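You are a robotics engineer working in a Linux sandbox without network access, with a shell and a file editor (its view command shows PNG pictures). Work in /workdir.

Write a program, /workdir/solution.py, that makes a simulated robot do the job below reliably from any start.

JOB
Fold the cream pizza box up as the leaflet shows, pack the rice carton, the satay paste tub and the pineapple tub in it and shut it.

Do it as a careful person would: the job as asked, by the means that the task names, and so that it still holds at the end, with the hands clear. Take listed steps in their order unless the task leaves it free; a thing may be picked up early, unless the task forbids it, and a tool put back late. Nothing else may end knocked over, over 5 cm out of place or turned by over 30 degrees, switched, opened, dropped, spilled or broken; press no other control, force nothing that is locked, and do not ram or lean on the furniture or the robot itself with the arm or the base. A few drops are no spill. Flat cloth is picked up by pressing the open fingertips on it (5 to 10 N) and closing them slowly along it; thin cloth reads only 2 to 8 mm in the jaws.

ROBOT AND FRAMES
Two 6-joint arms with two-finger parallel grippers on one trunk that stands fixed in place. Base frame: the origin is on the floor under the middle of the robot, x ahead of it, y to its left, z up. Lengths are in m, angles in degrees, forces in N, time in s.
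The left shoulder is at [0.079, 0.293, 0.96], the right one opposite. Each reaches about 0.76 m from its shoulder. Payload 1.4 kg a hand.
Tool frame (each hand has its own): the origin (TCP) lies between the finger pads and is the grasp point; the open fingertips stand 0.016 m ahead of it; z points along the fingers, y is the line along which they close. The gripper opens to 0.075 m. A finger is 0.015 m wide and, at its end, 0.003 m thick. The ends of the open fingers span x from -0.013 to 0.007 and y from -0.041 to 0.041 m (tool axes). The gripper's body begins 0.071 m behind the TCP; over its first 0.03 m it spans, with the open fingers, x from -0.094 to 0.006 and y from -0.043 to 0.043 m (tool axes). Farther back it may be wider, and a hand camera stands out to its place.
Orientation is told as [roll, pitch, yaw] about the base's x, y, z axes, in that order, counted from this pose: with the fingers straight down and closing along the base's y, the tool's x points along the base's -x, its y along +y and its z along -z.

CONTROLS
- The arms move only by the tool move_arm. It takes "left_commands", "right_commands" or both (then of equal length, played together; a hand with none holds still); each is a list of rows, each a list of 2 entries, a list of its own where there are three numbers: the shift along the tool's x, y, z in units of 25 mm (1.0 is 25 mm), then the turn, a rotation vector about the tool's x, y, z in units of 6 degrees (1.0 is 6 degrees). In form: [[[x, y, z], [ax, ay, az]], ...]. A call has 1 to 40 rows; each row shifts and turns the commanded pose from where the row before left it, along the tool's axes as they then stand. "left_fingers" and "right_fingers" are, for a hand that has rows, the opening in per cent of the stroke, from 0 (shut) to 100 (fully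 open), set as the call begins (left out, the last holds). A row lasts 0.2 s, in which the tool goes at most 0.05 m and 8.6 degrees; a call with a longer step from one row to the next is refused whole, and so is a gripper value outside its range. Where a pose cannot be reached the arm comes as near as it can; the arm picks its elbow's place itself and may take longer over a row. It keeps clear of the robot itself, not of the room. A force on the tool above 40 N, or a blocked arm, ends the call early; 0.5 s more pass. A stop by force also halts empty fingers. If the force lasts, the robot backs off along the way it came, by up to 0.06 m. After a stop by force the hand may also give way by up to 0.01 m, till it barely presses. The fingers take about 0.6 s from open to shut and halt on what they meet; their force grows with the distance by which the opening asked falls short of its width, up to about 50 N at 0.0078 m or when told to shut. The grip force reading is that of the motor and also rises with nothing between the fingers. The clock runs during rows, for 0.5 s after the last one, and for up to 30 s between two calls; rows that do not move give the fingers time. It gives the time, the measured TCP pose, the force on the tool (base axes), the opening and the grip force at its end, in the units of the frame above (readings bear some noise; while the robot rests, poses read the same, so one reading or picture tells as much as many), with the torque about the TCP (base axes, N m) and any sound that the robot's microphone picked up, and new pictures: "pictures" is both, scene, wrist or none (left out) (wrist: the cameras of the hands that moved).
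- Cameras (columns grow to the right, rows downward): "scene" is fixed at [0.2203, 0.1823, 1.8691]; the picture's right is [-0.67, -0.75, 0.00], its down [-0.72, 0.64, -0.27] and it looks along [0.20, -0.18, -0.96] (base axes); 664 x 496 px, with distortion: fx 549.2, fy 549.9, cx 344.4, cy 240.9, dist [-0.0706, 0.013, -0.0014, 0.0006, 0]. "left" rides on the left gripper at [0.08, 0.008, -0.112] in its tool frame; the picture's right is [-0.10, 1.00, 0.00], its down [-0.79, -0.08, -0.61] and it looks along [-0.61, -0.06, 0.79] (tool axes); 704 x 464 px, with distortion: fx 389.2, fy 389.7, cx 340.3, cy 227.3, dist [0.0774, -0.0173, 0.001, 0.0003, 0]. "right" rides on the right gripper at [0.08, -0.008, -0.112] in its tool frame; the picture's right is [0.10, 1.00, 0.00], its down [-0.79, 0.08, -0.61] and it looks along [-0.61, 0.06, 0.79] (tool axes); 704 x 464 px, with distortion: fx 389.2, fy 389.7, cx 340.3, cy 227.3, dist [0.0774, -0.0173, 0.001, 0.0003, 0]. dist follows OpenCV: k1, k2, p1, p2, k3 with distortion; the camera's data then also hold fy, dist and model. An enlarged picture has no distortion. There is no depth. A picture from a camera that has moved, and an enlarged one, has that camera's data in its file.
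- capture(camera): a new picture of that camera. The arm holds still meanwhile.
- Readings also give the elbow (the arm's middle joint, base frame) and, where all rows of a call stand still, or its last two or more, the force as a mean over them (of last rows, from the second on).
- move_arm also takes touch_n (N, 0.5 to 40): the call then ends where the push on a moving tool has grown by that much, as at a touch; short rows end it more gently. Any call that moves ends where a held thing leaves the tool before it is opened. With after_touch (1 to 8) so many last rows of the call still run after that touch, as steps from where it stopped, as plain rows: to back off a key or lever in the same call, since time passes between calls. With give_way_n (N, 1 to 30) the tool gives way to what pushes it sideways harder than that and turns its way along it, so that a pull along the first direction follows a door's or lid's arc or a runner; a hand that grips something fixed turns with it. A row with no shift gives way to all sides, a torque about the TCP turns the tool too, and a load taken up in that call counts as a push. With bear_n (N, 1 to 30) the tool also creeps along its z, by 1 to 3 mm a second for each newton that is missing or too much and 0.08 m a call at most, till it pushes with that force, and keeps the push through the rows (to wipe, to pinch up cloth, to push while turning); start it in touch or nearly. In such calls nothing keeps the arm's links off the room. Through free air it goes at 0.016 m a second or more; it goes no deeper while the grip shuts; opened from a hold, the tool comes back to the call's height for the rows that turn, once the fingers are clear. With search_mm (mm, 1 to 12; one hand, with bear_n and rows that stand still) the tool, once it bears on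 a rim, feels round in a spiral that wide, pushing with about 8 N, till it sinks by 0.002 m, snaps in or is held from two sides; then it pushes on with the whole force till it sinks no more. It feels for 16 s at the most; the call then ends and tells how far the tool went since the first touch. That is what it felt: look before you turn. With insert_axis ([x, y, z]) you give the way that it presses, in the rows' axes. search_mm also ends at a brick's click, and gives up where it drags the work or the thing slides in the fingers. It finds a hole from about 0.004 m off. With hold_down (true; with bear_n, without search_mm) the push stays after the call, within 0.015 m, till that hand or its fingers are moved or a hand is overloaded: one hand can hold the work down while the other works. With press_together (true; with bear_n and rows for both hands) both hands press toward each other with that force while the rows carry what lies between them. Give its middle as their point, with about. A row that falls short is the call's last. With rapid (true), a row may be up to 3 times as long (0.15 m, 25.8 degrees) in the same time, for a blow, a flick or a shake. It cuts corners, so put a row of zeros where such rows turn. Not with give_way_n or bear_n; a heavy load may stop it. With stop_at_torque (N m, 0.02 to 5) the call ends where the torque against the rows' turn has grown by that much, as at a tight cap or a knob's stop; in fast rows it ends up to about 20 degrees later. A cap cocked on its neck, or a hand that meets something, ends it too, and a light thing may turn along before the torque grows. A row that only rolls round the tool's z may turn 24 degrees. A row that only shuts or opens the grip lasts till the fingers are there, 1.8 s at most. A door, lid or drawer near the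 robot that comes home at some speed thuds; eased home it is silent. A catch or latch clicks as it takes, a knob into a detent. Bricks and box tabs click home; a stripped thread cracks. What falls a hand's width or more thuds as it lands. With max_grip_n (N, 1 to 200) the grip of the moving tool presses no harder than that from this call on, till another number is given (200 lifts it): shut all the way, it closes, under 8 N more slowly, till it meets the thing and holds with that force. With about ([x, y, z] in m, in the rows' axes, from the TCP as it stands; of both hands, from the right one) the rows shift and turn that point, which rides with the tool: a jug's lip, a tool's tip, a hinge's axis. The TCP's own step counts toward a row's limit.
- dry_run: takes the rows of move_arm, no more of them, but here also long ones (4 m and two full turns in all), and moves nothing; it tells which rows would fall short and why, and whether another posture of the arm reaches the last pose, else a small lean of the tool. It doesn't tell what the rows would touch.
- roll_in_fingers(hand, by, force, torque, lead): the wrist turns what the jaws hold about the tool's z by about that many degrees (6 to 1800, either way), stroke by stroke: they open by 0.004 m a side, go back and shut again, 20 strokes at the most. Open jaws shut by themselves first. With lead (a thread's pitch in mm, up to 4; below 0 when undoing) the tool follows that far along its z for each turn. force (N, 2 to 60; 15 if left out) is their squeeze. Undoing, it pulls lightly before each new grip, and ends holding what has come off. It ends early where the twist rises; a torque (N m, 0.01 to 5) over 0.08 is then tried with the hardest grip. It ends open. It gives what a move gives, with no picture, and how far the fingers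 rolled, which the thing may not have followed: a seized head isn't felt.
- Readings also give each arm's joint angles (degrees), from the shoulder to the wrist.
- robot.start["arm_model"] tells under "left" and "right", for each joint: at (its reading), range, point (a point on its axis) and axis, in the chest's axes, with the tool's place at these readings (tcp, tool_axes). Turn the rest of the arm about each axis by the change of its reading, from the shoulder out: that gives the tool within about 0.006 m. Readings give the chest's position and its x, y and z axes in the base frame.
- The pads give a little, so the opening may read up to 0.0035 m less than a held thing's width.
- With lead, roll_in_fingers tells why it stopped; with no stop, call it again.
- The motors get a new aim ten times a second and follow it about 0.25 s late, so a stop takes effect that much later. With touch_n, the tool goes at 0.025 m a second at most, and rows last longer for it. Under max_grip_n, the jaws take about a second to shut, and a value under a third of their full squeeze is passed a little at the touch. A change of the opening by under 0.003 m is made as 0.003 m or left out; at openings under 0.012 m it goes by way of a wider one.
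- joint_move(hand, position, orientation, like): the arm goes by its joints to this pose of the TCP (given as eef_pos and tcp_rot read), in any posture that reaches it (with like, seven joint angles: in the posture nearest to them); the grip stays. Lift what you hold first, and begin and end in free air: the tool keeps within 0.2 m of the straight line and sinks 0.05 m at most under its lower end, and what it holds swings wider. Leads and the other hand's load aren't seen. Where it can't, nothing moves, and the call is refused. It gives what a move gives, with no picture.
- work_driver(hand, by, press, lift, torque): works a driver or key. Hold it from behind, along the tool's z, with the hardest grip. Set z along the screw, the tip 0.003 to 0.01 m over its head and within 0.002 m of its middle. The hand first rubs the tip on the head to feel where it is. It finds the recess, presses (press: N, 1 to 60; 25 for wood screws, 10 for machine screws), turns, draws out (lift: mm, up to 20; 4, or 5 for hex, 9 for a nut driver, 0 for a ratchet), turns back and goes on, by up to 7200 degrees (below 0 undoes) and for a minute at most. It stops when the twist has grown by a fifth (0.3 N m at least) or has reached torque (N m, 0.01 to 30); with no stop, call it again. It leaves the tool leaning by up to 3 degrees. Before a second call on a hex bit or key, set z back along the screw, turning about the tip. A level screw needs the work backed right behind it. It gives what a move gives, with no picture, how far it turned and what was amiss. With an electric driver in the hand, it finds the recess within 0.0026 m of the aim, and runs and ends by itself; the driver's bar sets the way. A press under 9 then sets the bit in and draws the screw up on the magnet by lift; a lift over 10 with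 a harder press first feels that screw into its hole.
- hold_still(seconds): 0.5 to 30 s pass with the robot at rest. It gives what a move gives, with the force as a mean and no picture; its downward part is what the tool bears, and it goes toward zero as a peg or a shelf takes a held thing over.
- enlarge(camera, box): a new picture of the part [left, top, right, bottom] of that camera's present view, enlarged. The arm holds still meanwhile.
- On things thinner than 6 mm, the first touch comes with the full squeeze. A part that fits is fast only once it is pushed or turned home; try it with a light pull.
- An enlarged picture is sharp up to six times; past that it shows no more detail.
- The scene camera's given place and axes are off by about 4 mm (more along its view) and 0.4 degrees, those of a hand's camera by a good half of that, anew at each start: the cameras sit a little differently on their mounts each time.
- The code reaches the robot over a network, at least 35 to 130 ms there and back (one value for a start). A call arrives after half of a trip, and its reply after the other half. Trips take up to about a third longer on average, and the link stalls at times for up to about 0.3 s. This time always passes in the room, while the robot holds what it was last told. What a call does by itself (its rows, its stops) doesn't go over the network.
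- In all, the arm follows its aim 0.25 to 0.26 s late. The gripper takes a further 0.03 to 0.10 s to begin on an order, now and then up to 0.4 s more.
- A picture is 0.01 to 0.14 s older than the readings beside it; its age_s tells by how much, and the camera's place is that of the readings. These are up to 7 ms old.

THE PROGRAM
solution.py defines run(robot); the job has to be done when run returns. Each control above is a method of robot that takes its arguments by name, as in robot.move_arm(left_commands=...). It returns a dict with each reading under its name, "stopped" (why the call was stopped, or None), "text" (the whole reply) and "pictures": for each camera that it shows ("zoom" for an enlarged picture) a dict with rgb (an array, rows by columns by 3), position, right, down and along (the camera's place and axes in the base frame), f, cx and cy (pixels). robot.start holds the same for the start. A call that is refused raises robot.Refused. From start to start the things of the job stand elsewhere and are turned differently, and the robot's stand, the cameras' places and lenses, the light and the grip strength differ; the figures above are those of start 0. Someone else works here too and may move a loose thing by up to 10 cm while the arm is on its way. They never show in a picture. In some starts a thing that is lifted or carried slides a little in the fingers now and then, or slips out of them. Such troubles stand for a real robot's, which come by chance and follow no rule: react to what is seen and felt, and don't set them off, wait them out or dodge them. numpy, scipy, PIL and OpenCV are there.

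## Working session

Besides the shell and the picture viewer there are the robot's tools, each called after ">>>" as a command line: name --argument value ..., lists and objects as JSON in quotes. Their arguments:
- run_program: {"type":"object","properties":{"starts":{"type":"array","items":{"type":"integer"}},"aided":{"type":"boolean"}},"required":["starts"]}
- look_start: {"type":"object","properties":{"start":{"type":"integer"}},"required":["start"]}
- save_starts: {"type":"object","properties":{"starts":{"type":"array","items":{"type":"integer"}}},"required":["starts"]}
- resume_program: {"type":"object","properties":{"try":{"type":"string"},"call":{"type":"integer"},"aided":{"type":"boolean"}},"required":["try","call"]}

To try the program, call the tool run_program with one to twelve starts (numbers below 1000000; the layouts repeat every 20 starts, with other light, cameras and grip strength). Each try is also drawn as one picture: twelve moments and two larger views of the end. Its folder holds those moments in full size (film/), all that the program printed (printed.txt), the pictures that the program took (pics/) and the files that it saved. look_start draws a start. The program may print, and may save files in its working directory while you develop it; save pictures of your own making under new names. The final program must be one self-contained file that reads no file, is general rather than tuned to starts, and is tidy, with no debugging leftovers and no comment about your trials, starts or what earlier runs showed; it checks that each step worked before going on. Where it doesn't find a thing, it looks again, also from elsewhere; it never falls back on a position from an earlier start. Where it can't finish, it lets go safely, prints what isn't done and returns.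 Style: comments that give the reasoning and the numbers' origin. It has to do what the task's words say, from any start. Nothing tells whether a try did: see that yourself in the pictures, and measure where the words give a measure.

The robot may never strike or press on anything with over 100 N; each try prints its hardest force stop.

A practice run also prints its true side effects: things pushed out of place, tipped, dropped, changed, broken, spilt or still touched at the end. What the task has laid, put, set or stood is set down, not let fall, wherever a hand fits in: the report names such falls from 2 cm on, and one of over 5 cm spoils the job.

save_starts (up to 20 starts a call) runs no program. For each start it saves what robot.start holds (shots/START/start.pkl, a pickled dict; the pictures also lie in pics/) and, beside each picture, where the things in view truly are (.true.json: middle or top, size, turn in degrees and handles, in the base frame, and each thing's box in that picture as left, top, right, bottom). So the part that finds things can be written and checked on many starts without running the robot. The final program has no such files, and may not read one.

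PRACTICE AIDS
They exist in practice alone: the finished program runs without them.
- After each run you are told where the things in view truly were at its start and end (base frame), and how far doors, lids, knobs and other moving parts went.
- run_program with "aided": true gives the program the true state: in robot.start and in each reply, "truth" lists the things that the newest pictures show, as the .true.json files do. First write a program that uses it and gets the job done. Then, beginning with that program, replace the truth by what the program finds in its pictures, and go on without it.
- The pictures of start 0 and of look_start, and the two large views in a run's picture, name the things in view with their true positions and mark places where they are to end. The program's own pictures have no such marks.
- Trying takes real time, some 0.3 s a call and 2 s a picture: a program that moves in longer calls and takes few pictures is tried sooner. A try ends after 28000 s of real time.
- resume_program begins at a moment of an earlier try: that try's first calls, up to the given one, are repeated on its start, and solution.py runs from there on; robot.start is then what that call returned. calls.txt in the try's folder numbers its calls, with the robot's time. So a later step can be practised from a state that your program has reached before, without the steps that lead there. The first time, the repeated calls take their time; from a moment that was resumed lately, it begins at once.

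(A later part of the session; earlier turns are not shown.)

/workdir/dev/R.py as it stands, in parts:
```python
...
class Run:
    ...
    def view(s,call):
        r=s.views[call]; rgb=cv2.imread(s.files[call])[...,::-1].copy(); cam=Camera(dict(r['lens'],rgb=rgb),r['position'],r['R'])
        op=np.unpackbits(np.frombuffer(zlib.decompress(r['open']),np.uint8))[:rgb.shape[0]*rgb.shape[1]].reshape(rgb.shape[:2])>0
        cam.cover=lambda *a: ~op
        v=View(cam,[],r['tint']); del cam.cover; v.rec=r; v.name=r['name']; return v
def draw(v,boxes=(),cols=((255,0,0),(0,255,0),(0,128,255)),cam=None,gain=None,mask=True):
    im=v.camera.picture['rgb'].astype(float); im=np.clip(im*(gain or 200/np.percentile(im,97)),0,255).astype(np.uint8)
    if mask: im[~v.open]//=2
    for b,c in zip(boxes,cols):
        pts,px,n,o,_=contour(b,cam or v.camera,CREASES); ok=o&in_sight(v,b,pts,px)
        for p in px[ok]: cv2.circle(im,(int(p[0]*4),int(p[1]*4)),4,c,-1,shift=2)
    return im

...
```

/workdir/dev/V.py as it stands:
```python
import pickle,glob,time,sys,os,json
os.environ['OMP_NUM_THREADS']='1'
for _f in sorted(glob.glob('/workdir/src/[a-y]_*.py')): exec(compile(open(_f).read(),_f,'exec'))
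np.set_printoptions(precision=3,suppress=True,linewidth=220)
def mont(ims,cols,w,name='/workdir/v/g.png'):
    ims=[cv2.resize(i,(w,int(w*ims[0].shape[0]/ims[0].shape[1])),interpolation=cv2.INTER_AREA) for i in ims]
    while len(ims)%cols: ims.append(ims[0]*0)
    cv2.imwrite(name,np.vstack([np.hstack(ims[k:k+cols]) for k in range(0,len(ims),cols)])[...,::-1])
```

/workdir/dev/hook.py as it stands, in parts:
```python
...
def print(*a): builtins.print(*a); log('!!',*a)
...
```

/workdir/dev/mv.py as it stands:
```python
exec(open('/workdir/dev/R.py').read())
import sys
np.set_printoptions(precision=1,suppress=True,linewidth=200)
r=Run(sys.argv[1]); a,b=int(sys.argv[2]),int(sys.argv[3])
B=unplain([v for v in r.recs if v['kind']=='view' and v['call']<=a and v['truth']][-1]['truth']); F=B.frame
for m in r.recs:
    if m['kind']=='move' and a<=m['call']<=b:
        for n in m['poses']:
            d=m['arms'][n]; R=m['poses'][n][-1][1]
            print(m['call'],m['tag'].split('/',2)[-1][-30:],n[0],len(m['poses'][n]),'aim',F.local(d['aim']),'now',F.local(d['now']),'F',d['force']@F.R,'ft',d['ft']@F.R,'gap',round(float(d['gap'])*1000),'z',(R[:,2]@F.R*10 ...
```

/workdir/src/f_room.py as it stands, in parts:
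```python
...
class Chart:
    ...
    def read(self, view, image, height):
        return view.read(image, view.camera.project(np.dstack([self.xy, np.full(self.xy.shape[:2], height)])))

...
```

```bash
cd /workdir; cat src/i_ways.py src/c_arm.py
```

```text
# ------------------------------------------------------------------------------------ choosing hands and postures
# Each step says where a fingertip has to go and how hard it has to push. Which hand does it, and how that hand is
# turned, is chosen among some thousand candidates, since two hands at one small box leave little room.

def upright_hands(frame, leans, towards, spins, places=(0,)):
    """Tool axes with the camera's side toward spin, leaned toward a direction; with the lean and place of each."""
    lean, toward, spin, place = grid(leans, towards, spins, places)
    keep = (lean > 0) | (toward == towards[0])
    lean, toward, spin, place = lean[keep], toward[keep] + frame.place[2], spin[keep] + frame.place[2], place[keep]
    return turn(heading(toward + 90), lean) @ axes(-UP, heading(spin)), lean, place.astype(int)


class Pads:
    """Candidate postures in which one finger's pad faces along the level direction d.

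    tilt: how far the fingers point along d; lean: how far the hand leans aside, camera low; place: a free number.
    """

    def __init__(self, d, opening, tilts, leans, places=(0,), sides=(-1, 1)):
        self.tilt, self.lean, side, self.place = grid(tilts, leans, sides, places)
        z, x = d * col(sind(self.tilt)) - UP * col(cosd(self.tilt)), col(side) * np.cross(UP, d)
        c, s = col(cosd(self.lean)), col(sind(self.lean))
        self.R = axes(z * c - x * s, x * c + z * s)
        self.tip = np.c_[0.005 * np.sign(self.lean), -np.sign(self.R[:, :, 1] @ d) * opening / 2, 0.015 + 0 * side]


class Way:
    """One arm's part in a step: it comes through the air to hover, works through the aims and ends at exit."""

    def __init__(self, arm, opening, aims, cost, bodies):
        self.arm, self.opening, self.cost, self.bodies = arm, opening, cost, bodies
        self.hover, *self.aims, self.exit = aims


class Ways:
    """Of the candidates (first axis) for leading the tool point tip through points (second axis), those that the arm
    can go, cheapest first.

    It begins at enter from the first point, and ends at leave[1] from point number leave[0]. card: points of the
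    box that the hand has to keep clear of, except within spare of the tip. but: an item that it may touch.
    """

    def __init__(self, arm, room, R, tip, points, forces, cost, opening=0.0, enter=0.03 * UP, leave=(0, 0.03 * UP),
                 card=NO_LOAD, spare=0.0, clear=0.003, but=None):
        shape = len(R), points.shape[-2], 3
        rows = np.r_[0, :shape[1], leave[0]]
        R = np.broadcast_to(R if R.ndim == 4 else R[:, None], shape + (3,))[:, rows]
        tip, points, forces = (np.broadcast_to(v, shape)[:, rows] for v in (tip[..., None, :], points, forces))
        points[:, 0] += enter
        points[:, -1] += leave[1]
        forces[:, [0, -1]] = 0
        p = points - apply(R, tip)
        q, margin = ik(arm.side, p, R)
        low = (p[..., 2:] + R[..., 2, :] @ HAND_CORNERS.T).min((1, 2)) - TABLE
        i = np.flatnonzero((margin.min(1) > 5) & (low > 0.012))
        posture = Posture(arm.side, q[i])
        pushed = arm.as_read(q[i]) + posture.pull(forces[i], tip[i])
        beyond = Posture(arm.side, pushed)
        margin = np.minimum(margin[i], np.minimum(pushed - Q_MIN, Q_MAX - pushed).min(-1) + 3).min(1)
        offset = norm(beyond.p - p[i]).max(1)
        bodies = np.stack([posture.capsules(opening), beyond.capsules(opening)], 1)
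        cost = (cost + np.zeros(len(p)))[i] + 0.3 * np.maximum(15 - margin, 0) + 30 * offset
        k = np.flatnonzero((margin > 5) & (offset < FARTHEST) & (body_gap(bodies).min((1, 2)) > 0.003))
        k = k[np.argsort(cost[k])][:1200]
        k = k[(room.gap(beads(bodies[k, 0]), but) - BEAD_RADIUS).min((1, 2)) > 0.004]
        for part in np.array_split(card[np.argsort(-card[:, 2])], len(card) // 150 + 1):
            for j in range(1, shape[1] + 1):
                at = i[k], j
                k = k[hand_gap(p[at], R[at], opening, part, tip[at], spare) > clear]
        self.arm, self.opening, self.cost, self.bodies, self.numbers = arm, opening, cost[k], bodies[k], i[k]
        self.poses = [v[i[k]] for v in (p, R, forces, tip)]

    def __getitem__(self, k):
        aims = [Aim(*v) for v in zip(*(v[k] for v in self.poses))]
        return Way(self.arm, self.opening, aims, self.cost[k], self.bodies[k])


def pair(options, together=False):
    """The cheapest two ways, one for each arm, that keep apart: by 12 mm if possible.

    The second arm stands at its one aim while the first works, unless they move together.
    """
    best, found = 40, None
    for first, second in options:
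        last = first.bodies.shape[2] - 1
        rows = sorted(range(last + 1), key=lambda j: j not in (last - 1, last // 2))
        checks = [(kind, j, j if together else 1) for j in rows for kind in (0, 1)] + [(0, last, -1)]
        for w, own in enumerate(first.cost[:20]):
            left, gap = np.arange(len(second.cost)), np.ones(len(second.cost))
            for kind, j, k in checks + [(None,) * 3]:
                cost = own + second.cost[left] + 1000 * np.maximum(0.012 - gap, 0)
                keep = (cost < best) & (gap > 0.002)
                left, gap, cost = left[keep], gap[keep], cost[keep]
                if not len(left):
                    break
                if kind is None:
                    best, found = cost.min(), (first[w], second[left[cost.argmin()]])
                    found[0].cost = best
                else:
                    gap = np.minimum(gap, arms_gap(second.bodies[left, kind, k], first.bodies[w, kind, j]))
    if not found:
        raise NoWay('the two hands find no room')
    return found


def cheapest(*options):
    options = [ways for ways in options if len(ways.cost)]
    if not options:
        raise NoWay('no posture reaches')
    return min(options, key=lambda ways: ways.cost[0])[0]


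def holds(arm, room, frame, spots, force, card, leans=(0, 15, 30, 45)):
    """Ways to hold the box down with shut fingertips at one of the spots: x, y (mm) and a cost."""
    R, lean, place = upright_hands(frame, leans, range(0, 360, 45), range(0, 360, 30), range(len(spots)))
    x, y, cost = A(spots, float)[place].T
    return Ways(arm, room, R, TIP, frame.at(np.c_[x, y, CARD + 0 * x])[:, None], force, cost + 0.02 * lean,
                card=thinned(card[card[:, 2] > TABLE + 0.005], 0.006), clear=0.005)


@contextmanager
def held_down(bench, hold):
    """One hand presses the box on the table for as long as the other works."""
    arm, aim = hold.arm, hold.aims[0]
    bench.approach(hold)
    bench.confirm(arm)
    arm.move(aim.off(0.008 * UP))
    arm.settle()
    arm.move(aim.off(), aim.off(force=-5 * UP), step=0.004)
    arm.move(aim, step=0.01)
    with bench.staying(arm):
        yield
    arm.move(aim.off(force=-2 * UP), hold.exit, step=0.012)


def catch_edge(bench, way, out, flat):
    """Sets a fingertip down beside a cut edge, on the table if the card lies flat, and brings its pad to bear on it."""
    arm, aim, down = way.arm, way.aims[0], -2.0 * UP * flat
    bench.approach(way)
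    beside = out * ((way.hover.p - aim.p) @ out)
    arm.move(aim.off(beside + 0.008 * UP))
    arm.settle()
    arm.move(aim.off(beside), aim.off(beside, down), step=0.003)
    arm.move(aim.off(force=aim.force + down), step=0.004)


def ease_back(way, to, out):
    """Lets the card spring back slowly as far as aim number to, and leaves it sideways."""
    aims = [aim.off(force=aim.force / 2) for aim in way.aims[:to:-1]]
    way.arm.move(*aims, way.aims[to].off(AWAY * out), way.exit, step=0.02)


BESIDE, AWAY = 0.009, 0.018     # m from an edge at which a finger comes down and goes up: over twice the aiming error
LEANS = (0, 15, 30, 42)

# ---------------------------------------------------------------------------------------------------- the arms

STROKE = 0.075              # the gripper's full opening, m
YIELD = 0.0006              # m/N by which a loaded fingertip trails even its reading, as the hand's camera shows
FARTHEST = 0.105            # m; a command that lies 0.11 m from the arm is taken for a blockage
NO_FORCE = np.zeros(3)


class Aim:
    """A true pose of the tool, and the force with which its point tip is to push there."""

    def __init__(self, p, R, force=NO_FORCE, tip=TIP):
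        self.p, self.R, self.force, self.tip = p, R, force, tip

    @classmethod
    def at(cls, point, R, force=NO_FORCE, tip=TIP):
        """The pose that puts tip at this point."""
        return cls(point - apply(R, tip), R, force, tip)

    @property
    def point(self):
        return self.p + apply(self.R, self.tip)

    def off(self, shift=0.0, force=NO_FORCE):
        """The same posture, shifted, with another force (none if left out)."""
        return Aim(self.p + shift, self.R, force, self.tip)

    def back(self, distance):
        """Drawn back along the fingers."""
        return self.off(-self.R[..., 2] * distance)


def bend(q, side, errors):
    """True minus read joint angles: a zero error for each joint, and a sag in step with the hand's weight on it."""
    return errors[:6] + errors[6:12] * Posture(side, q).torques(-10 * UP, A([-0.044, 0, -0.1]))


def line(start, end, step, swing=8.3):
    """Poses from start (left out) to end, at most step and swing apart."""
    (p, R), (q, Q) = start, end
    w = turned(R, Q)
    n = int(max(norm(q - p) / step, norm(w) / swing)) + 1
    return [(p + (q - p) * k / n, R @ turn(w * k / n)) for k in range(1, n + 1)]


class Arm:
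    """One arm, led in true coordinates. It has no force sensor, but its joints are springs of known stiffness, so a
    push is made by commanding a pose beyond the contact."""

    def __init__(self, rig, name):
        self.rig, self.name, self.side = rig, name, SIDE[name]
        self.errors = np.zeros(18)      # see bend(); the last six are those of the camera's mount
        self.trim = np.zeros(6)         # what the joints' friction asks for at present
        self.command, self.in_step = self.read_pose(), False
        self.aim, self.busy = Aim(*self.command), False     # busy: it holds something and has to stay

    @property
    def other(self):
        return self.rig.right if self is self.rig.left else self.rig.left

    def read(self, what):
        return np.asarray(self.rig.reply[f'{self.name}_{what}'])

    def read_pose(self):
        return self.read('eef_pos'), Rotation.from_euler('xyz', self.read('tcp_rot'), degrees=True).as_matrix() @ DOWN

    def joints(self):
        """The true joint angles."""
        q = ik(self.side, *self.read_pose())[0]
        return q + bend(q, self.side, self.errors)

    def now(self):
        posture = Posture(self.side, self.joints())
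        return Aim(posture.p, posture.R, tip=self.aim.tip)

    def bodies(self):
        """Capsules of the arm as it stands and as it is commanded: move_arm keeps clear of both."""
        q = A([self.joints(), ik(self.side, *self.command)[0]])
        return Posture(self.side, q).capsules(self.read('finger_gap'))

    def as_read(self, q):
        return q - bend(q, self.side, self.errors)

    def order(self, aim):
        """The pose to command for an aim."""
        q = ik(self.side, aim.p, aim.R)[0]
        q = self.as_read(q) + self.trim + Posture(self.side, q).pull(aim.force, aim.tip)
        posture = Posture(self.side, np.clip(q, Q_MIN - 1.5, Q_MAX + 1.5))
        return posture.p, posture.R

    def move(self, *aims, opening=None, step=0.03, rest=0, **options):
        self.rig.move({self: aims}, {} if opening is None else {self: opening}, step, rest, **options)

    def push(self, aim, **options):
        """A move against card. Card that yields between the fingers is told as a lost hold and ends the call; that is
        no mishap here, so the call is made again."""
        for _ in range(4):
            try:
                return self.move(aim, **options)
            except LostHold:
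                if self.other.busy:
                    self.other.move(self.other.aim, step=0.02)

    def grip(self, opening, aim=None, rest=3, **options):
        """Sets the fingers and returns the opening reached."""
        self.push(aim or self.aim, opening=opening, step=0.01, rest=rest, **options)
        return float(self.read('finger_gap'))

    def settle(self, rounds=2, within=0.0008):
        """In free air: takes out what friction has left between the aim and the arm."""
        for _ in range(rounds):
            now = self.now()
            if norm(now.point - self.aim.point) < within and norm(turned(now.R, self.aim.R)) < 0.7:
                break
            self.trim = np.clip(self.trim + 0.8 * (ik(self.side, self.aim.p, self.aim.R)[0] - self.joints()), -2, 2)
            self.move(self.aim)

    def catch_up(self, most):
        """Advances the next command by what the tip lacks to its aim, as long as the push stays under most (N).
        Returns what it lacks."""
        aim = self.aim
        q = ik(self.side, aim.p, aim.R)[0]
        posture, trim = Posture(self.side, q), self.trim + 0.7 * (q - self.joints())
        torques = STIFFNESS * np.radians(trim + posture.pull(aim.force, aim.tip))
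        if norm(np.linalg.solve(posture.J.T, torques)[:3]) < max(most, norm(aim.force) + 3):
            self.trim = trim
        return norm(self.now().point - aim.point)

    def lead(self, aims, within=0.003, tries=3, most=14.0):
        """Through aims against a resistance that is only roughly known. Returns what the tip lacks at the last."""
        resting = self.trim
        for aim in aims:
            aim = aim.off(aim.force * YIELD, aim.force)
            for _ in range(tries):
                while norm(self.order(aim)[0] - self.read('eef_pos')) > FARTHEST and norm(self.trim) > 0.5:
                    self.trim = 0.9 * self.trim
                self.push(aim, step=0.02)
                lack = self.catch_up(most)
                if lack < within:
                    break
        self.trim = resting
        return lack

    def get_in_step(self):
        """Rows are relative, so the commanded pose has to be known exactly; joint_move sets it outright."""
        self.command = p, R = self.read_pose()
        q = np.insert(ik(self.side, p, R)[0], 2, 0)
        rot = Rotation.from_matrix(R @ DOWN).as_euler('xyz', degrees=True)
        with suppress(self.rig.robot.Refused):      # too near the robot's body: it is tried again on the next way
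            self.rig.reply = self.rig.robot.joint_move(hand=self.name, position=p.tolist(), orientation=rot.tolist(),
                                                       like=q.tolist())
            self.in_step = True


class Rig:
    """The robot: both arms, the last reply and what the microphone has heard."""

    def __init__(self, robot):
        self.robot, self.reply, self.clicks = robot, robot.start, 0
        self.left, self.right = self.arms = Arm(self, 'left'), Arm(self, 'right')

    def move(self, ways, openings, step=0.03, rest=0, **options):
        """Leads one arm or both through their aims, and lets rest more rows pass there."""
        poses = {}
        for arm, aims in ways.items():
            poses[arm] = [arm.command]
            for aim in aims:
                poses[arm] += line(poses[arm][-1], arm.order(aim), step)
            arm.aim = aims[-1]
        for arm, opening in openings.items():
            options[arm.name + '_fingers'] = float(np.clip(opening / STROKE * 100, 0, 100))
        count = max(len(p) for p in poses.values()) - 1 + rest
        for first in range(0, count, 40):
            self._play({arm: (p + p[-1:] * count)[first + 1:min(first + 40, count) + 1] for arm, p in poses.items()},
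                       options)

    def _play(self, poses, options):
        rows = {arm.name + '_commands': [[((q - p) @ R / 0.025).tolist(), (turned(R, Q) / 6).tolist()]
                                         for (p, R), (q, Q) in zip([arm.command] + way, way)]
                for arm, way in poses.items()}
        try:
            self.reply = self.robot.move_arm(**rows, **options)
        except self.robot.Refused as refusal:
            raise Setback(str(refusal)) from refusal
        text, stopped = self.reply['text'], self.reply['stopped']
        self.clicks += sum(row.count('click') for row in text.splitlines() if row.startswith('heard'))
        for arm, way in poses.items():
            arm.command = way[-1]
            arm.in_step &= arm.name + ' hand out of reach' not in text
        if stopped:     # a stop takes the push off both arms
            for arm in self.arms:
                arm.command, arm.in_step = arm.read_pose(), False
            raise (LostHold if 'left the tool' in stopped else Setback)(stopped)
        for way, angle in re.findall(r'short by ([\d.]+) m and ([\d.]+) degrees', text):
            if float(way) > 0.005 or float(angle) > 4:      # less than that is within the joints' give
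                raise Setback('an arm fell short of its way')

    def wait(self, seconds):
        self.reply = self.robot.hold_still(seconds=seconds)
```

```bash
cd /workdir; ls runs/089_start18 runs/089_start18/film; cat > /tmp/b4.py <<'E'
exec(open('/workdir/dev/R.py').read())
r=Run('089_start18')
cs=[c for c in r.views if 140<=c<=172]; print(cs,[r.views[c]['name'] for c in cs])
ims=[draw(r.view(c),mask=False) for c in cs][:6]
fs=sorted(glob.glob(r.dir+'/film/*'))
ims+= [cv2.imread(f)[...,::-1] for f in fs[7:10]]
mont(ims,3,500)
E
python3 /tmp/b4.py; python3 dev/mv.py 089_start18 123 139 | cut -c1-170 | tail -9;  python3 dev/mv.py 089_start18 163 164 | cut -c1-170
```

```text
runs/089_start18:
calls.txt
film
film.png
log.txt
pics
printed.txt
rec.pkl
solution.py

runs/089_start18/film:
00_0s.png
01_11s.png
02_39s.png
03_70s.png
04_94s.png
05_118s.png
06_149s.png
07_178s.png
08_219s.png
09_263s.png
10_333s.png
11_403s.png
[141, 144, 145, 147, 148, 165, 168, 169] ['right', 'left', 'zoom', 'right', 'zoom', 'left', 'right', 'zoom']
131 catch_edge/approach/go/play r 19 aim [-136.6  -31.1   31. ] now [-137.9  -33.4   35.2] F [0. 0. 0.] ft [-1.6 -1.9  0.6] gap 60 z [ 1.8  7.1 -6.8] x [ 1.4 -7.1 -6.9]
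132 catch_edge/play r 1 aim [-136.6  -31.1    9. ] now [-136.3  -32.8   12. ] F [0. 0. 0.] ft [-0.1  1.2  0.8] gap 60 z [ 1.8  7.1 -6.8] x [ 1.4 -7.1 -6.9]
133 catch_edge/settle/play r 1 aim [-136.6  -31.1    9. ] now [-138.2  -33.3    7.3] F [0. 0. 0.] ft [ 0.7 -2.5  0.2] gap 60 z [ 1.9  7.  -6.9] x [ 1.5 -7.1 -6.9]
134 catch_edge/settle/play r 1 aim [-136.6  -31.1    9. ] now [-136.5  -29.4    9.9] F [0. 0. 0.] ft [ 0.3 -0.6  0.6] gap 60 z [ 1.9  7.  -6.8] x [ 1.5 -7.1 -6.9]
135 catch_edge/play r 9 aim [-136.6  -31.1    1. ] now [-139.1  -36.9   -8.7] F [ 0.  0. -2.] ft [ 0.6  1.6 -0.4] gap 60 z [ 1.8  6.7 -7.2] x [ 1.4 -7.4 -6.6]
136 catch_edge/play r 15 aim [-127.6  -31.1    1. ] now [-121.8  -42.1   -8.9] F [ 7.  0. -2.] ft [-7.2 -2.3  1.7] gap 60 z [ 3.4  6.6 -6.7] x [ 1.4 -7.4 -6.5]
137 play r 26 aim [-53.8 -30.7 160.4] now [-49.3 -44.7 147.1] F [ 4.1  0.  -1.8] ft [-3.9 -2.3  1.7] gap 60 z [ 2.8  6.7 -6.8] x [ 1.5 -7.4 -6.6]
138 ease_back/play r 16 aim [-142.6  -31.2   77.1] now [-142.2  -31.9   73.1] F [0. 0. 0.] ft [ 0.8  0.8 -1.7] gap 60 z [ 1.9  7.1 -6.8] x [ 1.5 -7.1 -6.9]
139 held_down/play l 10 aim [92.3 30.1 33. ] now [92.3 30.3 26.3] F [0. 0. 0.] ft [-0.4  0.3 -0.1] gap 0 z [  0.2  -0.1 -10. ] x [-4.6 -8.9  0. ]
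163 held_down/play r 11 aim [-94. -60.  33.] now [-95.9 -61.8  27.4] F [0. 0. 0.] ft [ 1.3  3.7 -0.4] gap 0 z [ 1.9  2.3 -9.6] x [-0.1 -9.7 -2.3]
164 /views_of/glance/visit/go/play l 10 aim [-86.9  94.  131.6] now [-88.1  95.1 131.2] F [0. 0. 0.] ft [ 1.8  1.2 -0.6] gap 75 z [ 2.2 -8.6 -4.7] x [ 0.7 -4.6  8.8]
```

View /workdir/v/g.png

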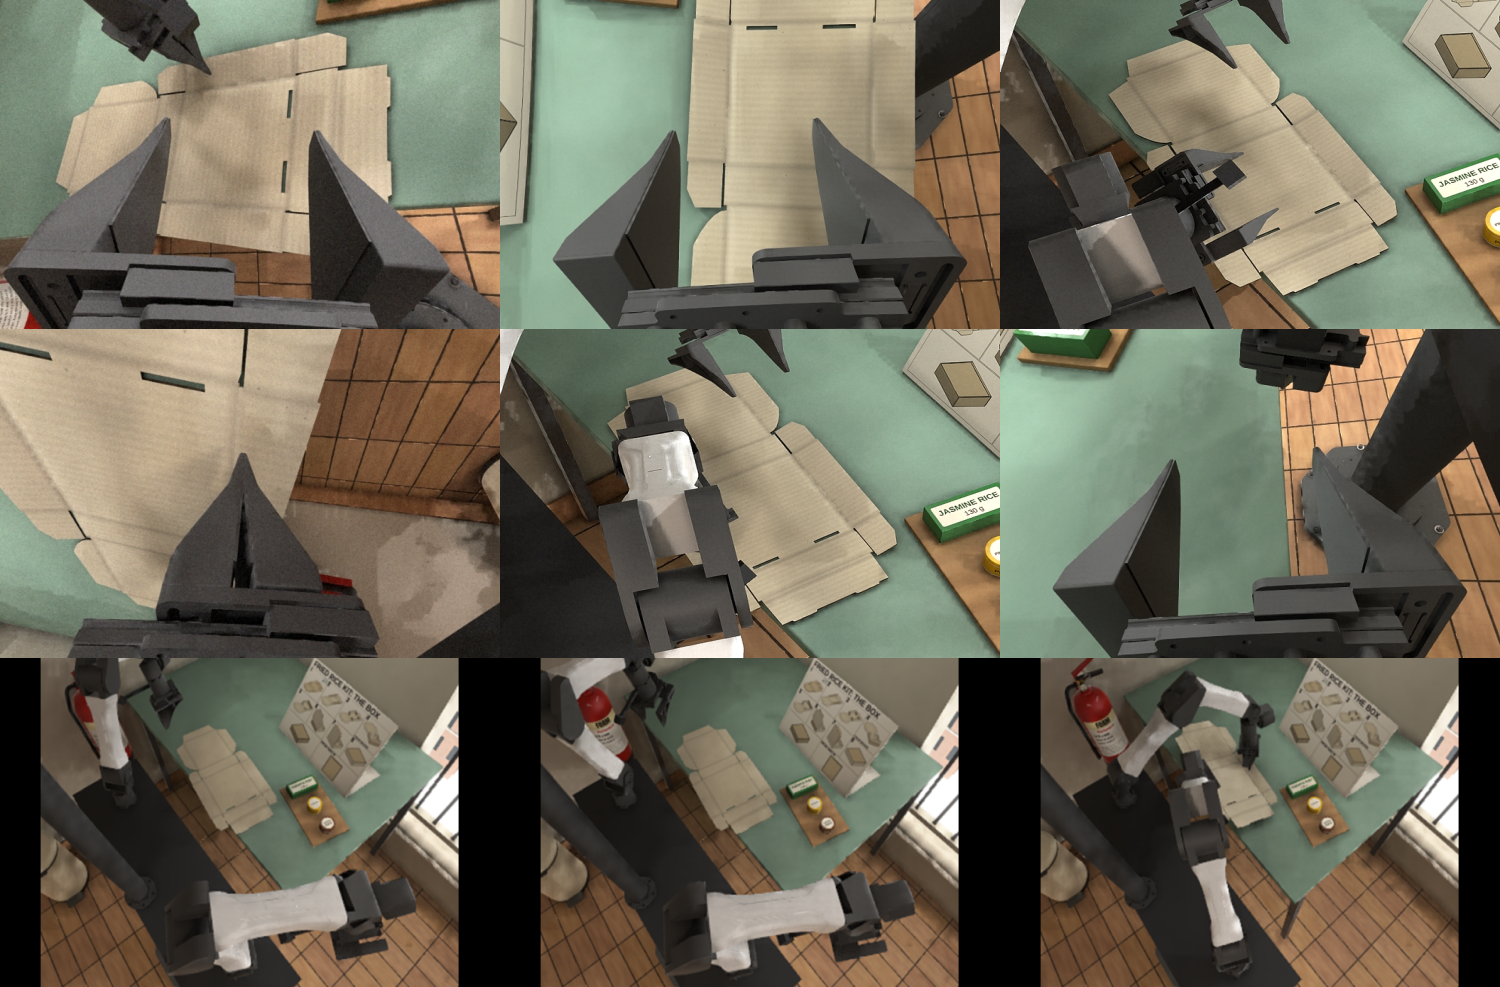

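```bash
cd /workdir; cat src/k_place.py; dev/lg 089_start11 | cut -c1-250 | tail -32; dev/lg 089_start13 | cut -c1-250 | tail -22;  dev/lg 089_start6 | cut -c1-300
```

```text
# ------------------------------------------------------------------------------------------------- moving the box

OVER_TABLE = 0.094      # m from the box's middle to where its near side is pressed down


def between(start, goal, step=0.012):
    count = int(max(norm(goal.place[:2] - start.place[:2]) / step, abs(goal.place - start.place)[2:].max() / 3)) + 2
    return [Frame(*place) for place in np.linspace(start.place, goal.place, count)]


def fits(bench, box, spare=0.012):
    """Whether the box lies clear of all else, and so far on the table that its near side can be pressed down."""
    return bench.room.inside(box.frame.origin) > OVER_TABLE + spare and bench.room.box_gap(box) > spare


def sweeps_clear(bench, box, goal):
    least = min(0.008, bench.room.box_gap(box) - 0.002)
    return all(bench.room.box_gap(box.put(frame)) > least for frame in between(box.frame, goal, 0.02))


def places(bench, box, yaws, tilts=(0,), near=0.3, spare=0.012, strain=None):
    """Frames where the box fits, with their cost, cheapest first: both arms do best midway between their shoulders,
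    0.32 m ahead of them. near weighs the distance from where the box is; the first of the yaws is preferred.
    strain gives a further cost for many frames at once."""
    spots = A(grid(np.arange(0.32, 0.5, 0.01), np.arange(-0.02, 0.3, 0.0125), yaws, tilts))
    spots = spots[:, bench.room.inside(Frame(*spots).origin) > OVER_TABLE + spare]
    samples = box.frame.local(thinned(box.cloud(), 0.05))
    x, y, yaw, _ = spots = spots[:, bench.room.gap(Frame(*col(spots)).at(samples)).min(1) > spare]
    cost = 100 * (np.hypot(x - 0.385, 0.6 * (y - 0.05)) + near * norm(np.c_[x, y] - box.frame.place[:2]))
    cost += 0.1 * abs(yaw - yaws[0]) + (strain(Frame(*spots)) if strain and len(x) else 0)
    for i in np.argsort(cost)[:np.isfinite(cost).sum()]:
        if fits(bench, box.put(Frame(*spots[:, i])), spare):
            yield Frame(*spots[:, i]), cost[i]


def best_place(bench, box, plan, candidates, most, enough):
    """Of up to most places, unlike each other, the one where plan comes cheapest. Stops when enough of them do."""
    tried, good = [], []
    for frame, cost in candidates:
        if all(abs((frame.place - other.place) / [0.025, 0.03, 6, 5]).max() > 1 for other in tried):
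            tried.append(frame)
            try:
                good.append((plan(bench, box.put(frame))[0].cost + 0.5 * cost, len(tried), frame))
            except NoWay:
                pass
            if len(tried) == most or len(good) == enough:
                break
    if not good:
        raise NoWay('there is no place on the table where the arms can do it')
    return min(good)[2]


FLAT_YAWS = (-4, -11, 3)    # with the lid toward the left arm and the front toward the right one


def planned(bench, plan, *args):
    """The plan for a step on the blank, which is first slid to a better place if the arms cannot do it here."""
    if fits(bench, bench.box, 0.003):
        try:
            return plan(bench, bench.box, *args)
        except NoWay:
            pass
    bring(bench, best_place(bench, bench.box, lambda *at: plan(*at, *args), places(bench, bench.box, FLAT_YAWS), 20, 3))
    return plan(bench, bench.box, *args)


def drags(arm, bench, frames, spots):
    """Ways to drag the blank with a fingertip. Card slides on the table at half the friction that a pad has on it."""
    R, lean, place = upright_hands(frames[0], (0, 20, 40), range(0, 360, 45), range(0, 360, 45), range(len(spots)))
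    points = A([frame.at(np.c_[spots, [CARD] * len(spots)]) for frame in frames]).swapaxes(0, 1)[place]
    keep = hand_gap(points[:, 0] - R @ TIP, R, 0.0, bench.box.raised()) > 0.01
    travel = np.gradient(points, axis=1)
    forces = 3.7 * travel / col(norm(travel) + 2e-4) - 7 * UP
    on_table = bench.room.inside(points).min(1) > 0.015
    keep, cost = keep & on_table, 0.03 * lean + 0.5 * place
    return Ways(arm, bench.room, R[keep], TIP, points[keep], forces[keep], cost[keep], leave=(-1, 0.03 * UP))


def plan_slide(bench, goal):
    """One finger only shifts the blank; to turn it takes one on the lid and one at the front."""
    frames = between(bench.box.frame, goal)
    if goal.place[2] == bench.box.frame.place[2]:
        return [cheapest(*(drags(arm, bench, frames, [(0, 0), (-45, 45), (-45, -45)]) for arm in bench.arms))]
    front = [(0, -110), (-45, -110)] if bench.box['front'] < 3 else []
    return pair([(drags(bench.left, bench, frames, [(0, 215), (0, 160), (-45, 160)]),
                  drags(bench.right, bench, frames, front + [(0, -30), (-35, -30)]))], together=True)


def slide(bench, goal):
    """Slides the blank to the goal, or to a stopover from where that can be done."""
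    box, here = bench.box, bench.box.frame.place
    goal = Frame(*goal.place[:2], here[2]) if abs(goal.place[2] - here[2]) < 3.5 else goal
    offsets = np.stack(grid(*[np.arange(-0.06, 0.16, 0.02)] * 2), -1)
    stopovers = [Frame(*goal.place[:2] + d, yaw) for d in offsets[np.argsort(norm(offsets))]
                 for yaw in {here[2], goal.place[2]} if norm(goal.place[:2] + d - here[:2]) > 0.025 or yaw != here[2]]
    for leg in [goal] + stopovers:
        if bench.room.inside(leg.origin) > 0.05 and bench.room.box_gap(box.put(leg)) > 0.008 and \
                sweeps_clear(bench, box, leg) and sweeps_clear(bench, box.put(leg), goal):
            try:
                ways = plan_slide(bench, leg)
                break
            except NoWay:
                continue
    else:
        raise NoWay('the blank cannot be slid to where the arms can work on it')
    for way in ways:
        bench.approach(way)
        way.arm.busy = True
    bench.confirm(ways[0].arm)
    for way in ways:
        way.arm.move(way.aims[0].off(0.008 * UP))
        way.arm.settle(1)
    bench.rig.move({w.arm: [w.aims[0].off(), w.aims[0].off(force=-7 * UP)] for w in ways}, {}, 0.004)
    bench.rig.move({w.arm: w.aims for w in ways}, {}, 0.049)
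    for way in ways:
        way.arm.lead(way.aims[-1:])
        way.arm.busy = False
    bench.box = box.put(leg)
    bench.rig.move({w.arm: [w.aims[-1].off(force=-4 * UP), w.aims[-1].off(), w.exit] for w in ways}, {}, 0.012)
    bench.look()


def bring(bench, goal):
    for attempt in range(5):
        off = abs(bench.box.frame.place - goal.place)
        if norm(off[:2]) < 0.008 + 0.004 * attempt and off[2] < 3.5 + attempt and fits(bench, bench.box, 0.004):
            return
        slide(bench, goal)
[131 241] tip_blank 1  -> 405,48,4 s+17
[154 282] tip_blank -1
[176 324] ~ fold_tray/tip_blank/look/views_of/glance/visit/go/play None ['right short: row 5 (row 5: joint 4 at its end (1 is at the shoulder); short by 0.011 m and 2.0 degrees)']  -> 405,47,4 s+24 s-14
[180 327] raise_side 1  -> 401,49,7 s+81
[242 402] raise_side -1  -> 405,50,9 s-82 fe--7 be--7
[309 477] fold_ear front ear+  -> 405,50,9 s+76 fe+91
[345 523] fold_ear front ear-  -> 405,50,9 s-77 fe-90
[380 567] fold_ear back ear+  -> 405,50,9 s+73 be+92
[417 618] fold_ear back ear-
[429 634] ~ fold_tray/fold_ear/play None ["left short: row 2 (row 2: the arm would meet the robot's body; short by 0.011 m and 0.0 degrees)"]
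[429 634] !! folding the back ear-: an arm fell short of its way
[429 634] back_off  -> 405,50,9
[440 646] fold_ear back ear-
[451 660] ~ fold_tray/fold_ear/play None ["left short: row 2 (row 2: the arm would meet the robot's body; short by 0.009 m and 0.0 degrees)"]
[451 660] !! folding the back ear-: an arm fell short of its way
[451 660] back_off  -> 405,50,9
[462 672] fold_ear back ear-
[473 687] ~ fold_tray/fold_ear/play None ["left short: row 2 (row 2: the arm would meet the robot's body; short by 0.011 m and 0.0 degrees)"]
[473 687] !! folding the back ear-: an arm fell short of its way
[473 687] back_off  -> 405,50,9
[484 700] fold_ear back ear-
[496 715] ~ fold_tray/fold_ear/play None ["left short: row 2 (row 2: the arm would meet the robot's body; short by 0.011 m and 0.0 degrees)"]
[496 715] !! folding the back ear-: an arm fell short of its way
[496 715] back_off  -> 405,50,9
[507 728] Traceback (most recent call last):    File "solution.py", line 2736, in run
    File "solution.py", line 2562, in fold_tray
    File "solution.py", line 2542, in bend_to
    File "solution.py", line 2538, in insist
    raise GiveUp(what)
    <run_path>.GiveUp: folding the back ear-

[507 728] END real 712 cpu 74 mem 349 true [0.405 0.05 8.854 0.] s-77 fe-90 be--7 s+73 fe+90 be+92
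[271 426] fold_ear front ear+  -> 414,117,-1 s+76 fe+92
[307 473] fold_ear front ear-  -> 414,117,-1 s-82 fe-90
[342 521] fold_ear back ear+  -> 414,117,-1 be+92
[379 569] fold_ear back ear-  -> 414,117,-1 be-88
[414 617] rock_tray front  -> 404,125,7 fe-82 F26
[435 647] curl_front  -> 404,125,7 s+66 s-69 fe-90 F63
[469 694] curl_front  -> 404,125,7
[504 740] curl_front  -> 404,125,7
[537 787] curl_front
[559 815] ~ fold_tray/curl_front/lead/push/play None ['right short: row 1 (row 1: the arm would meet the other arm; short by 0.011 m and 0.0 degrees)']
[559 815] !! folding the top: an arm fell short of its way
[559 815] back_off
[560 816] ~ fold_tray/back_off/play None ['left short: row 1 (row 1: the arm would meet the other arm; short by 0.01 m and 1.0 degrees)']
[561 817] ~ fold_tray/back_off/play None ['left short: row 1 (row 1: the arm would meet the other arm; short by 0.01 m and 0.0 degrees)']  -> 403,128,7 be+83
[572 828] Traceback (most recent call last):    File "solution.py", line 2736, in run
    File "solution.py", line 2564, in fold_tray
    File "solution.py", line 2542, in bend_to
    File "solution.py", line 2538, in insist
    raise GiveUp(what)
    <run_path>.GiveUp: folding the top

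[572 828] END real 840 cpu 75 mem 349 true [0.403 0.128 7.166 0.] F65 s-69 fe-90 be-88 s+66 fe+92 be+83
===== 089_start6

[36 86] ~ get_bearings/calibrate/calibrate/tour/visit/go/play None ["right short: row 31 (row 31: the arm would meet the robot's body; short by 0.011 m and 7.0 degrees)"]
[38 88] ~ get_bearings/calibrate/calibrate/tour/visit/go/play None ["right short: row 1 (row 1: the arm would meet the robot's body; short by 0.012 m and 7.0 degrees)"]
[38 88] G=true_frame(),self.box.frame    File "solution.py", line 1400, in calibrate
    File "solution.py", line 1377, in tour
    File "solution.py", line 1351, in visit
    File "solution.py", line 1258, in go
    File "solution.py", line 537, in move
    File "solution.py", line 619, in move
    File "solution.py", line 2658, in play
    File "solution.py", line 641, in _play
    raise Setback('an arm fell short of its way')
    <run_path>.Setback: an arm fell short of its way

[38 88] END real 93 cpu 22 mem 249 true [0.266 0.206 28.093 0.]
```

```bash
cd /workdir; sed -n 73,267p src/j_tray.py
```

```text
# The shut fingers' edges, as points about the tip (mm): whichever of them leads is what meets a panel.
FINGER_EDGES = np.vstack([np.linspace((x, s * y, 0), (far, s * wide, back), 34) for s in (-1, 1) for x, y, far, wide, back in
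                          ((6, 3, 7, 25, -68), (-6, 3, -94, 20, -51), (0, 3, -30, 25, -68), (-6, 0, -94, 0, -51))])


def leading(points, panel):
    """Of each row of points (flat frame), the one that meets the panel first when they come from outside."""
    return points[np.arange(len(points)), np.where(panel.depth(points) > 0, points[..., 2], -99).argmax(-1)]


def plan_ear(bench, box, ear):
    """Shut fingertips sweep the ear round from outside, low down, so that they do not tip the side outward."""
    frame, s, end = box.frame, 1 if ear[-1] == '+' else -1, 1 if 'back' in ear else -1
    angles = steps(min(box[ear], 60) - 16, 156, 20)
    R, lean, follow = upright_hands(frame, (0, 12, 24, 36), range(0, 360, 30), range(0, 360, 20), range(4))
    R = turn(UP, s * end * 0.3 * np.outer(follow, angles - 70)) @ R[:, None]
    reachable = [ik(arm.side, frame.at(s * 60, end * 80, 35), R[:, [0, -1]])[1].min(1) > -15 for arm in bench.arms]
    R, lean, follow = (v[np.any(reachable, 0)] for v in (R, lean, follow))
    spot, swept = A([s * 95, end * 124, 0]), box.bent({ear: angles})
    panel_axes = swept.placed(ear)[0]
    contact = np.stack([leading(spot + FINGER_EDGES @ np.swapaxes(R[:, k], 1, 2) @ panel_axes[k], PANELS[ear])
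                        for k in range(len(angles))], 1)
    points = swept.at(ear, spot) - contact[..., 2:] * panel_axes[..., 2] / 1000
    lever = abs(contact[..., 1]) - 83.5
    tipping = (abs(contact[..., 0]) - 81.5) / np.maximum(lever, 1) * cosd(angles)   # torque on the side per that on the ear
    cost = 6 * np.maximum(tipping.max(1) - 0.35, 0) + 1.5 * np.maximum(-tipping.min(1) - 0.35, 0) + \
        0.1 * contact[..., 2].mean(1) + 0.01 * lean + 0.15 * follow
    keep, sprung = (lever.min(1) > 18) & (cost < 9), int(np.searchsorted(angles, 58))
    others = box.raised(apart_from(ear))
    card = np.vstack([others] + [box.bent({ear: a}).cloud([ear]) for a in (60, 110, 150)])
    spots = [(x, -end * y, 0.005 * abs(y - 50) + 0.01 * abs(x)) for x in (-35, 0, 35) for y in (15, 50, 108)]
    return *pair((Ways(arm, bench.room, R[keep], TIP, points[keep], 1.5 * panel_axes[..., 2], cost[keep], 0.0, 0.05 * UP,
                       (sprung, 0.05 * UP), others), holds(arm.other, bench.room, frame, spots, -12 * UP, card, (0, 20, 40)))
                 for arm in bench.arms), sprung


def fold_ear(bench, ear):
    way, hold, sprung = planned(bench, plan_ear, ear)
    arm, side = way.arm, PANELS[ear].parent
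    with held_down(bench, hold):
        bench.approach(way)
        arm.move(way.aims[0].off())
        arm.settle(1)
        arm.lead(way.aims[1:], tries=2)
        bench.rig.wait(5)       # the crease gives a little more while it is held
        arm.move(*[aim.off() for aim in way.aims[sprung:][::-1]], way.exit, step=0.02)
    bench.look({side: (bench.box[side] - 25, bench.box[side] - 4, bench.box[side] + 8), ear: (-45, 88, 115)})


def plan_rock(bench, box, wall):
    """Flat card gives a pad next to no hold. So the tray is pinched by an ear and rocked over the wall's crease: the
    table then bends the wall, which afterwards stands up enough for a finger to get under it."""
    frame, end, rise = box.frame, 1 if wall == 'back' else -1, steps(0, 56, 7.5)
    pivot, swing = frame.at(0, end * 86.5, 1.5), turn(-end * frame.ex, rise)
    pads, options = Pads(frame.ey, 0.0, (0,), (-25, -12, 0, 12, 25)), []
    for s in (-1, 1):
        ear = f'{wall} ear{MARK[s]}'
        point = box.bent({ear: 90}).at(ear, (s * 99, end * 108, 1.5))
        clear = hand_gap(point - pads.R @ TIP, pads.R, 0.036, box.raised(apart_from(ear)))
        keep = clear > 0.005
        options.append(Ways(bench.left if end > 0 else bench.right, bench.room, swing @ pads.R[keep, None], TIP,
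                            pivot + swing @ (point - pivot), -UP * col(np.interp(rise, (0, 14), (2, 9))),
                            (0.04 * abs(pads.lean) - 100 * np.minimum(clear, 0.012) + 1.2)[keep], 0.036,
                            0.045 * UP, (0, 0.045 * UP)))
    return cheapest(*options),


def pinch_card(bench, way):
    arm, aim = way.arm, way.aims[0].off()
    bench.approach(way)
    bench.confirm(arm)
    arm.move(aim.off(0.75 * (way.hover.p - aim.p)))
    arm.settle()
    arm.move(aim, step=0.01)
    arm.settle(1)
    if not 0.001 < arm.grip(0.0, max_grip_n=200) < 0.006:       # the card reads 2 mm
        raise Setback('the card is not between the fingers')


def rock_tray(bench, wall):
    way, = planned(bench, plan_rock, wall)
    bench.rest(way.arm.other)
    pinch_card(bench, way)
    way.arm.move(*way.aims, step=0.012, rest=10)
    way.arm.move(*[aim.off(force=aim.force / 3) for aim in way.aims[::-1]], way.aims[0].off(), step=0.02)
    way.arm.grip(0.03, rest=2)
    way.arm.move(way.exit, step=0.015)
    bench.look({wall: (-2, 21, 45)})


def plan_push(bench, box, path):
    """The leading fingertip's way along a path: y and z (mm), its push along y and z (N), the fingers' opening (mm)
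    and how far they point toward the box (degrees)."""
    frame, pads = box.frame, Pads(box.frame.ey, 0.0, (0, 6), (-25, -12, 0, 12, 25), (-40, -10, 20))
    y, z, _, _, opening, tilt = path.T
    middles = frame.at(np.c_[0 * y, y - opening / 2 * cosd(tilt), z - opening / 2 * sind(tilt)])
    cost = 0.2 * pads.tilt + 0.08 * abs(pads.lean) + 0.03 * abs(pads.place + 10)
    card = np.vstack([box.raised(), box.bent({'front': 90, 'top': 0, 'inner': 0}).cloud(family('front'))])
    spots = [(x, y, 0.01 * abs(y - 30) + 0.01 * abs(x)) for x in (-35, 0, 35) for y in (5, 30, 55)]
    walls, enter = box.raised(['side-', 'side+', 'back ear-', 'back ear+']), 0.02 * (UP - frame.ey)
    return pair((Ways(arm, bench.room, turn(frame.ex, tilt) @ pads.R[:, None], pads.tip,
                      middles + (col(pads.place) * frame.ex)[:, None] / 1000, path[:, 2:4] @ [frame.ey, UP], cost,
                      opening[0] / 1000, enter, (-1, UP * (0.105 - z[-1] / 1000)), walls, 0.0, 0.006),
                 holds(arm.other, bench.room, frame, spots, -2 * frame.ey - 14 * UP, card)) for arm in bench.arms)


# Pushed over in one go, the front strip would drive the ears inward and jam on them. So it is first only curled into
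# a hook, and let go. The hook then comes down on the ears from above while the wall still leans out, which presses
# them level. The other finger brings the wall upright, and the first takes the inner wall down. A hook that has been
# closed before hangs low, and is brought over the ears by its wall.
CURL = [(-112, 84, 3, 1, 0, 8), (-88, 86, 3, 0, 0, 0), (-74, 82, 4, -2, 0, 0), (-62, 72, 3, -5, 0, 0),
        (-54, 63, 2, -6, 0, 0), (-52, 53, 1, -7, 0, 0), (-52, 46, 0, -7, 0, 0)]
UNCURL = [(-62, 62, 0, -2, 0, 0), (-80, 76, 0, 0, 0, 0), (-112, 84, 0, 0, 0, 0)]
OPEN_HOOK = [(-116, 80, 0, 0, 56, 0), (-90, 78, 0, 0, 56, 0), (-72, 72, 1, -1, 56, 0), (-57, 61, 1, -2, 56, 0),
             (-52, 51, 1, -3, 56, 0), (-49, 42, 1, -5, 51, 0)]
LOW_HOOK = [(-90, 55, 0, 0, 56, 24), (-78, 53, 0, -2, 56, 24), (-64, 51, 1, -2, 56, 24), (-46, 44, 2, -3, 56, 24),
            (-48, 40, 2, -4, 47, 12)]
LOCK = [(-50, 36, 0, -5, 41, 0), (-54, 32, 0, -6, 35, 0), (-58, 24, 0, -6, 30, 0), (-62, 15, 0, -4, 26, 0)]


def plan_curl(bench, box):
    """The shut fingers first point under the strip's edge, and come upright as it rises."""
    rise = steps(min(box['front'], 55), 62, 9)
    push = np.minimum((rise - rise[0]) / 4, 3)
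    start = np.c_[-87 - 95 * cosd(rise), 95 * sind(rise) - 11, push, push / 2, 0 * rise, np.interp(rise, (30, 62), (28, 16))]
    return plan_push(bench, box, np.vstack([start, CURL, UNCURL]))


def curl_front(bench):
    way, hold = planned(bench, plan_curl)
    arm, curl, uncurl = way.arm, -len(CURL + UNCURL), -len(UNCURL)
    with held_down(bench, hold):
        bench.approach(way)
        arm.move(way.aims[0].off(-0.02 * bench.box.frame.ey))
        arm.settle()
        arm.move(*way.aims[:curl + 1], step=0.005)
        arm.lead(way.aims[curl + 1:uncurl], tries=2, most=9)
        bench.rig.wait(3)
        arm.move(*way.aims[uncurl:], way.exit, step=0.015)
    bench.look({'front': (5, 54, 75), 'top': (0, 52, 75), 'inner': (-5, 2, 20)})


def lock_front(bench):
    path = A((LOW_HOOK if bench.box['inner'] > 33 else OPEN_HOOK) + LOCK, float)
    way, hold = planned(bench, plan_push, path)
    arm, clicks = way.arm, bench.rig.clicks
    with held_down(bench, hold):
        bench.approach(way)
        arm.move(way.aims[0])
        arm.settle()
        for aim, opening in zip(way.aims[1:], path[1:, 4] / 1000):
            if opening < 0.04 and arm.now().point[2] > TABLE + 0.044:       # the outer finger would land on the wall
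                break
            if abs(opening - arm.read('finger_gap')) > 0.003:
                arm.grip(opening, aim, rest=0, max_grip_n=30)
            arm.lead([aim], tries=2, most=17)
        if arm.now().point[2] < TABLE + 0.027:
            seat_inner_wall(bench, arm, way.aims[-1])
        arm.move(arm.now().off(0.02 * UP), way.exit, step=0.015)
    if bench.rig.clicks > clicks:
        bench.box = bench.box.bent(TRAY)
        bench.look({'front': (40, 90, 95)})
    else:
        bench.look({'front': (0, 55, 95), 'top': (0, 55, 100), 'inner': (0, 35, 100)})


def seat_inner_wall(bench, arm, last):
    """The inner wall's tabs scrape over the base, so the fingers rise as they shut. Under a push from above and an
    easing grip it then creeps till the tabs find their slots; a fingertip on the wall's top seats it fully."""
    frame, clicks = bench.box.frame, bench.rig.clicks
    pinch = Aim(last.p + 0.003 * UP - frame.ey * (82 + frame.local(last.p)[1]) / 1000, last.R)
    for lift in (2, 5, 8):
        arm.grip(0.024, pinch.off(0.005 * frame.ey - 0.006 * UP), max_grip_n=200)
        if arm.grip(0.0, pinch.off(force=lift * UP), 5) < 0.0115:       # the double wall reads 9 mm
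            break
    else:
        arm.grip(0.03, pinch)
        return
    for push, squeezes in ((14, (18, 13, 10, 7, 4)), (22, (30, 18, 13, 10, 7, 4))):
        for squeeze in squeezes:
            arm.grip(0.0, pinch.off(force=-push * UP), 4, max_grip_n=squeeze)
        if bench.rig.clicks > clicks:
            break
    arm.grip(0.03, pinch, max_grip_n=200)
    arm.move(pinch.off(0.05 * UP))
    if bench.rig.clicks > clicks:
        top = Aim.at(frame.at(frame.local(pinch.point)[0], -83, WALL + CARD), pinch.R)
        arm.grip(0.0, top.off(0.015 * UP))
        arm.settle(1)
        arm.move(top, top.off(force=-18 * UP), step=0.008, rest=3)
        arm.move(top.off(0.02 * UP), step=0.015)


TRAY = dict.fromkeys(family('front') + family('side-') + family('side+'), 90.0)
```

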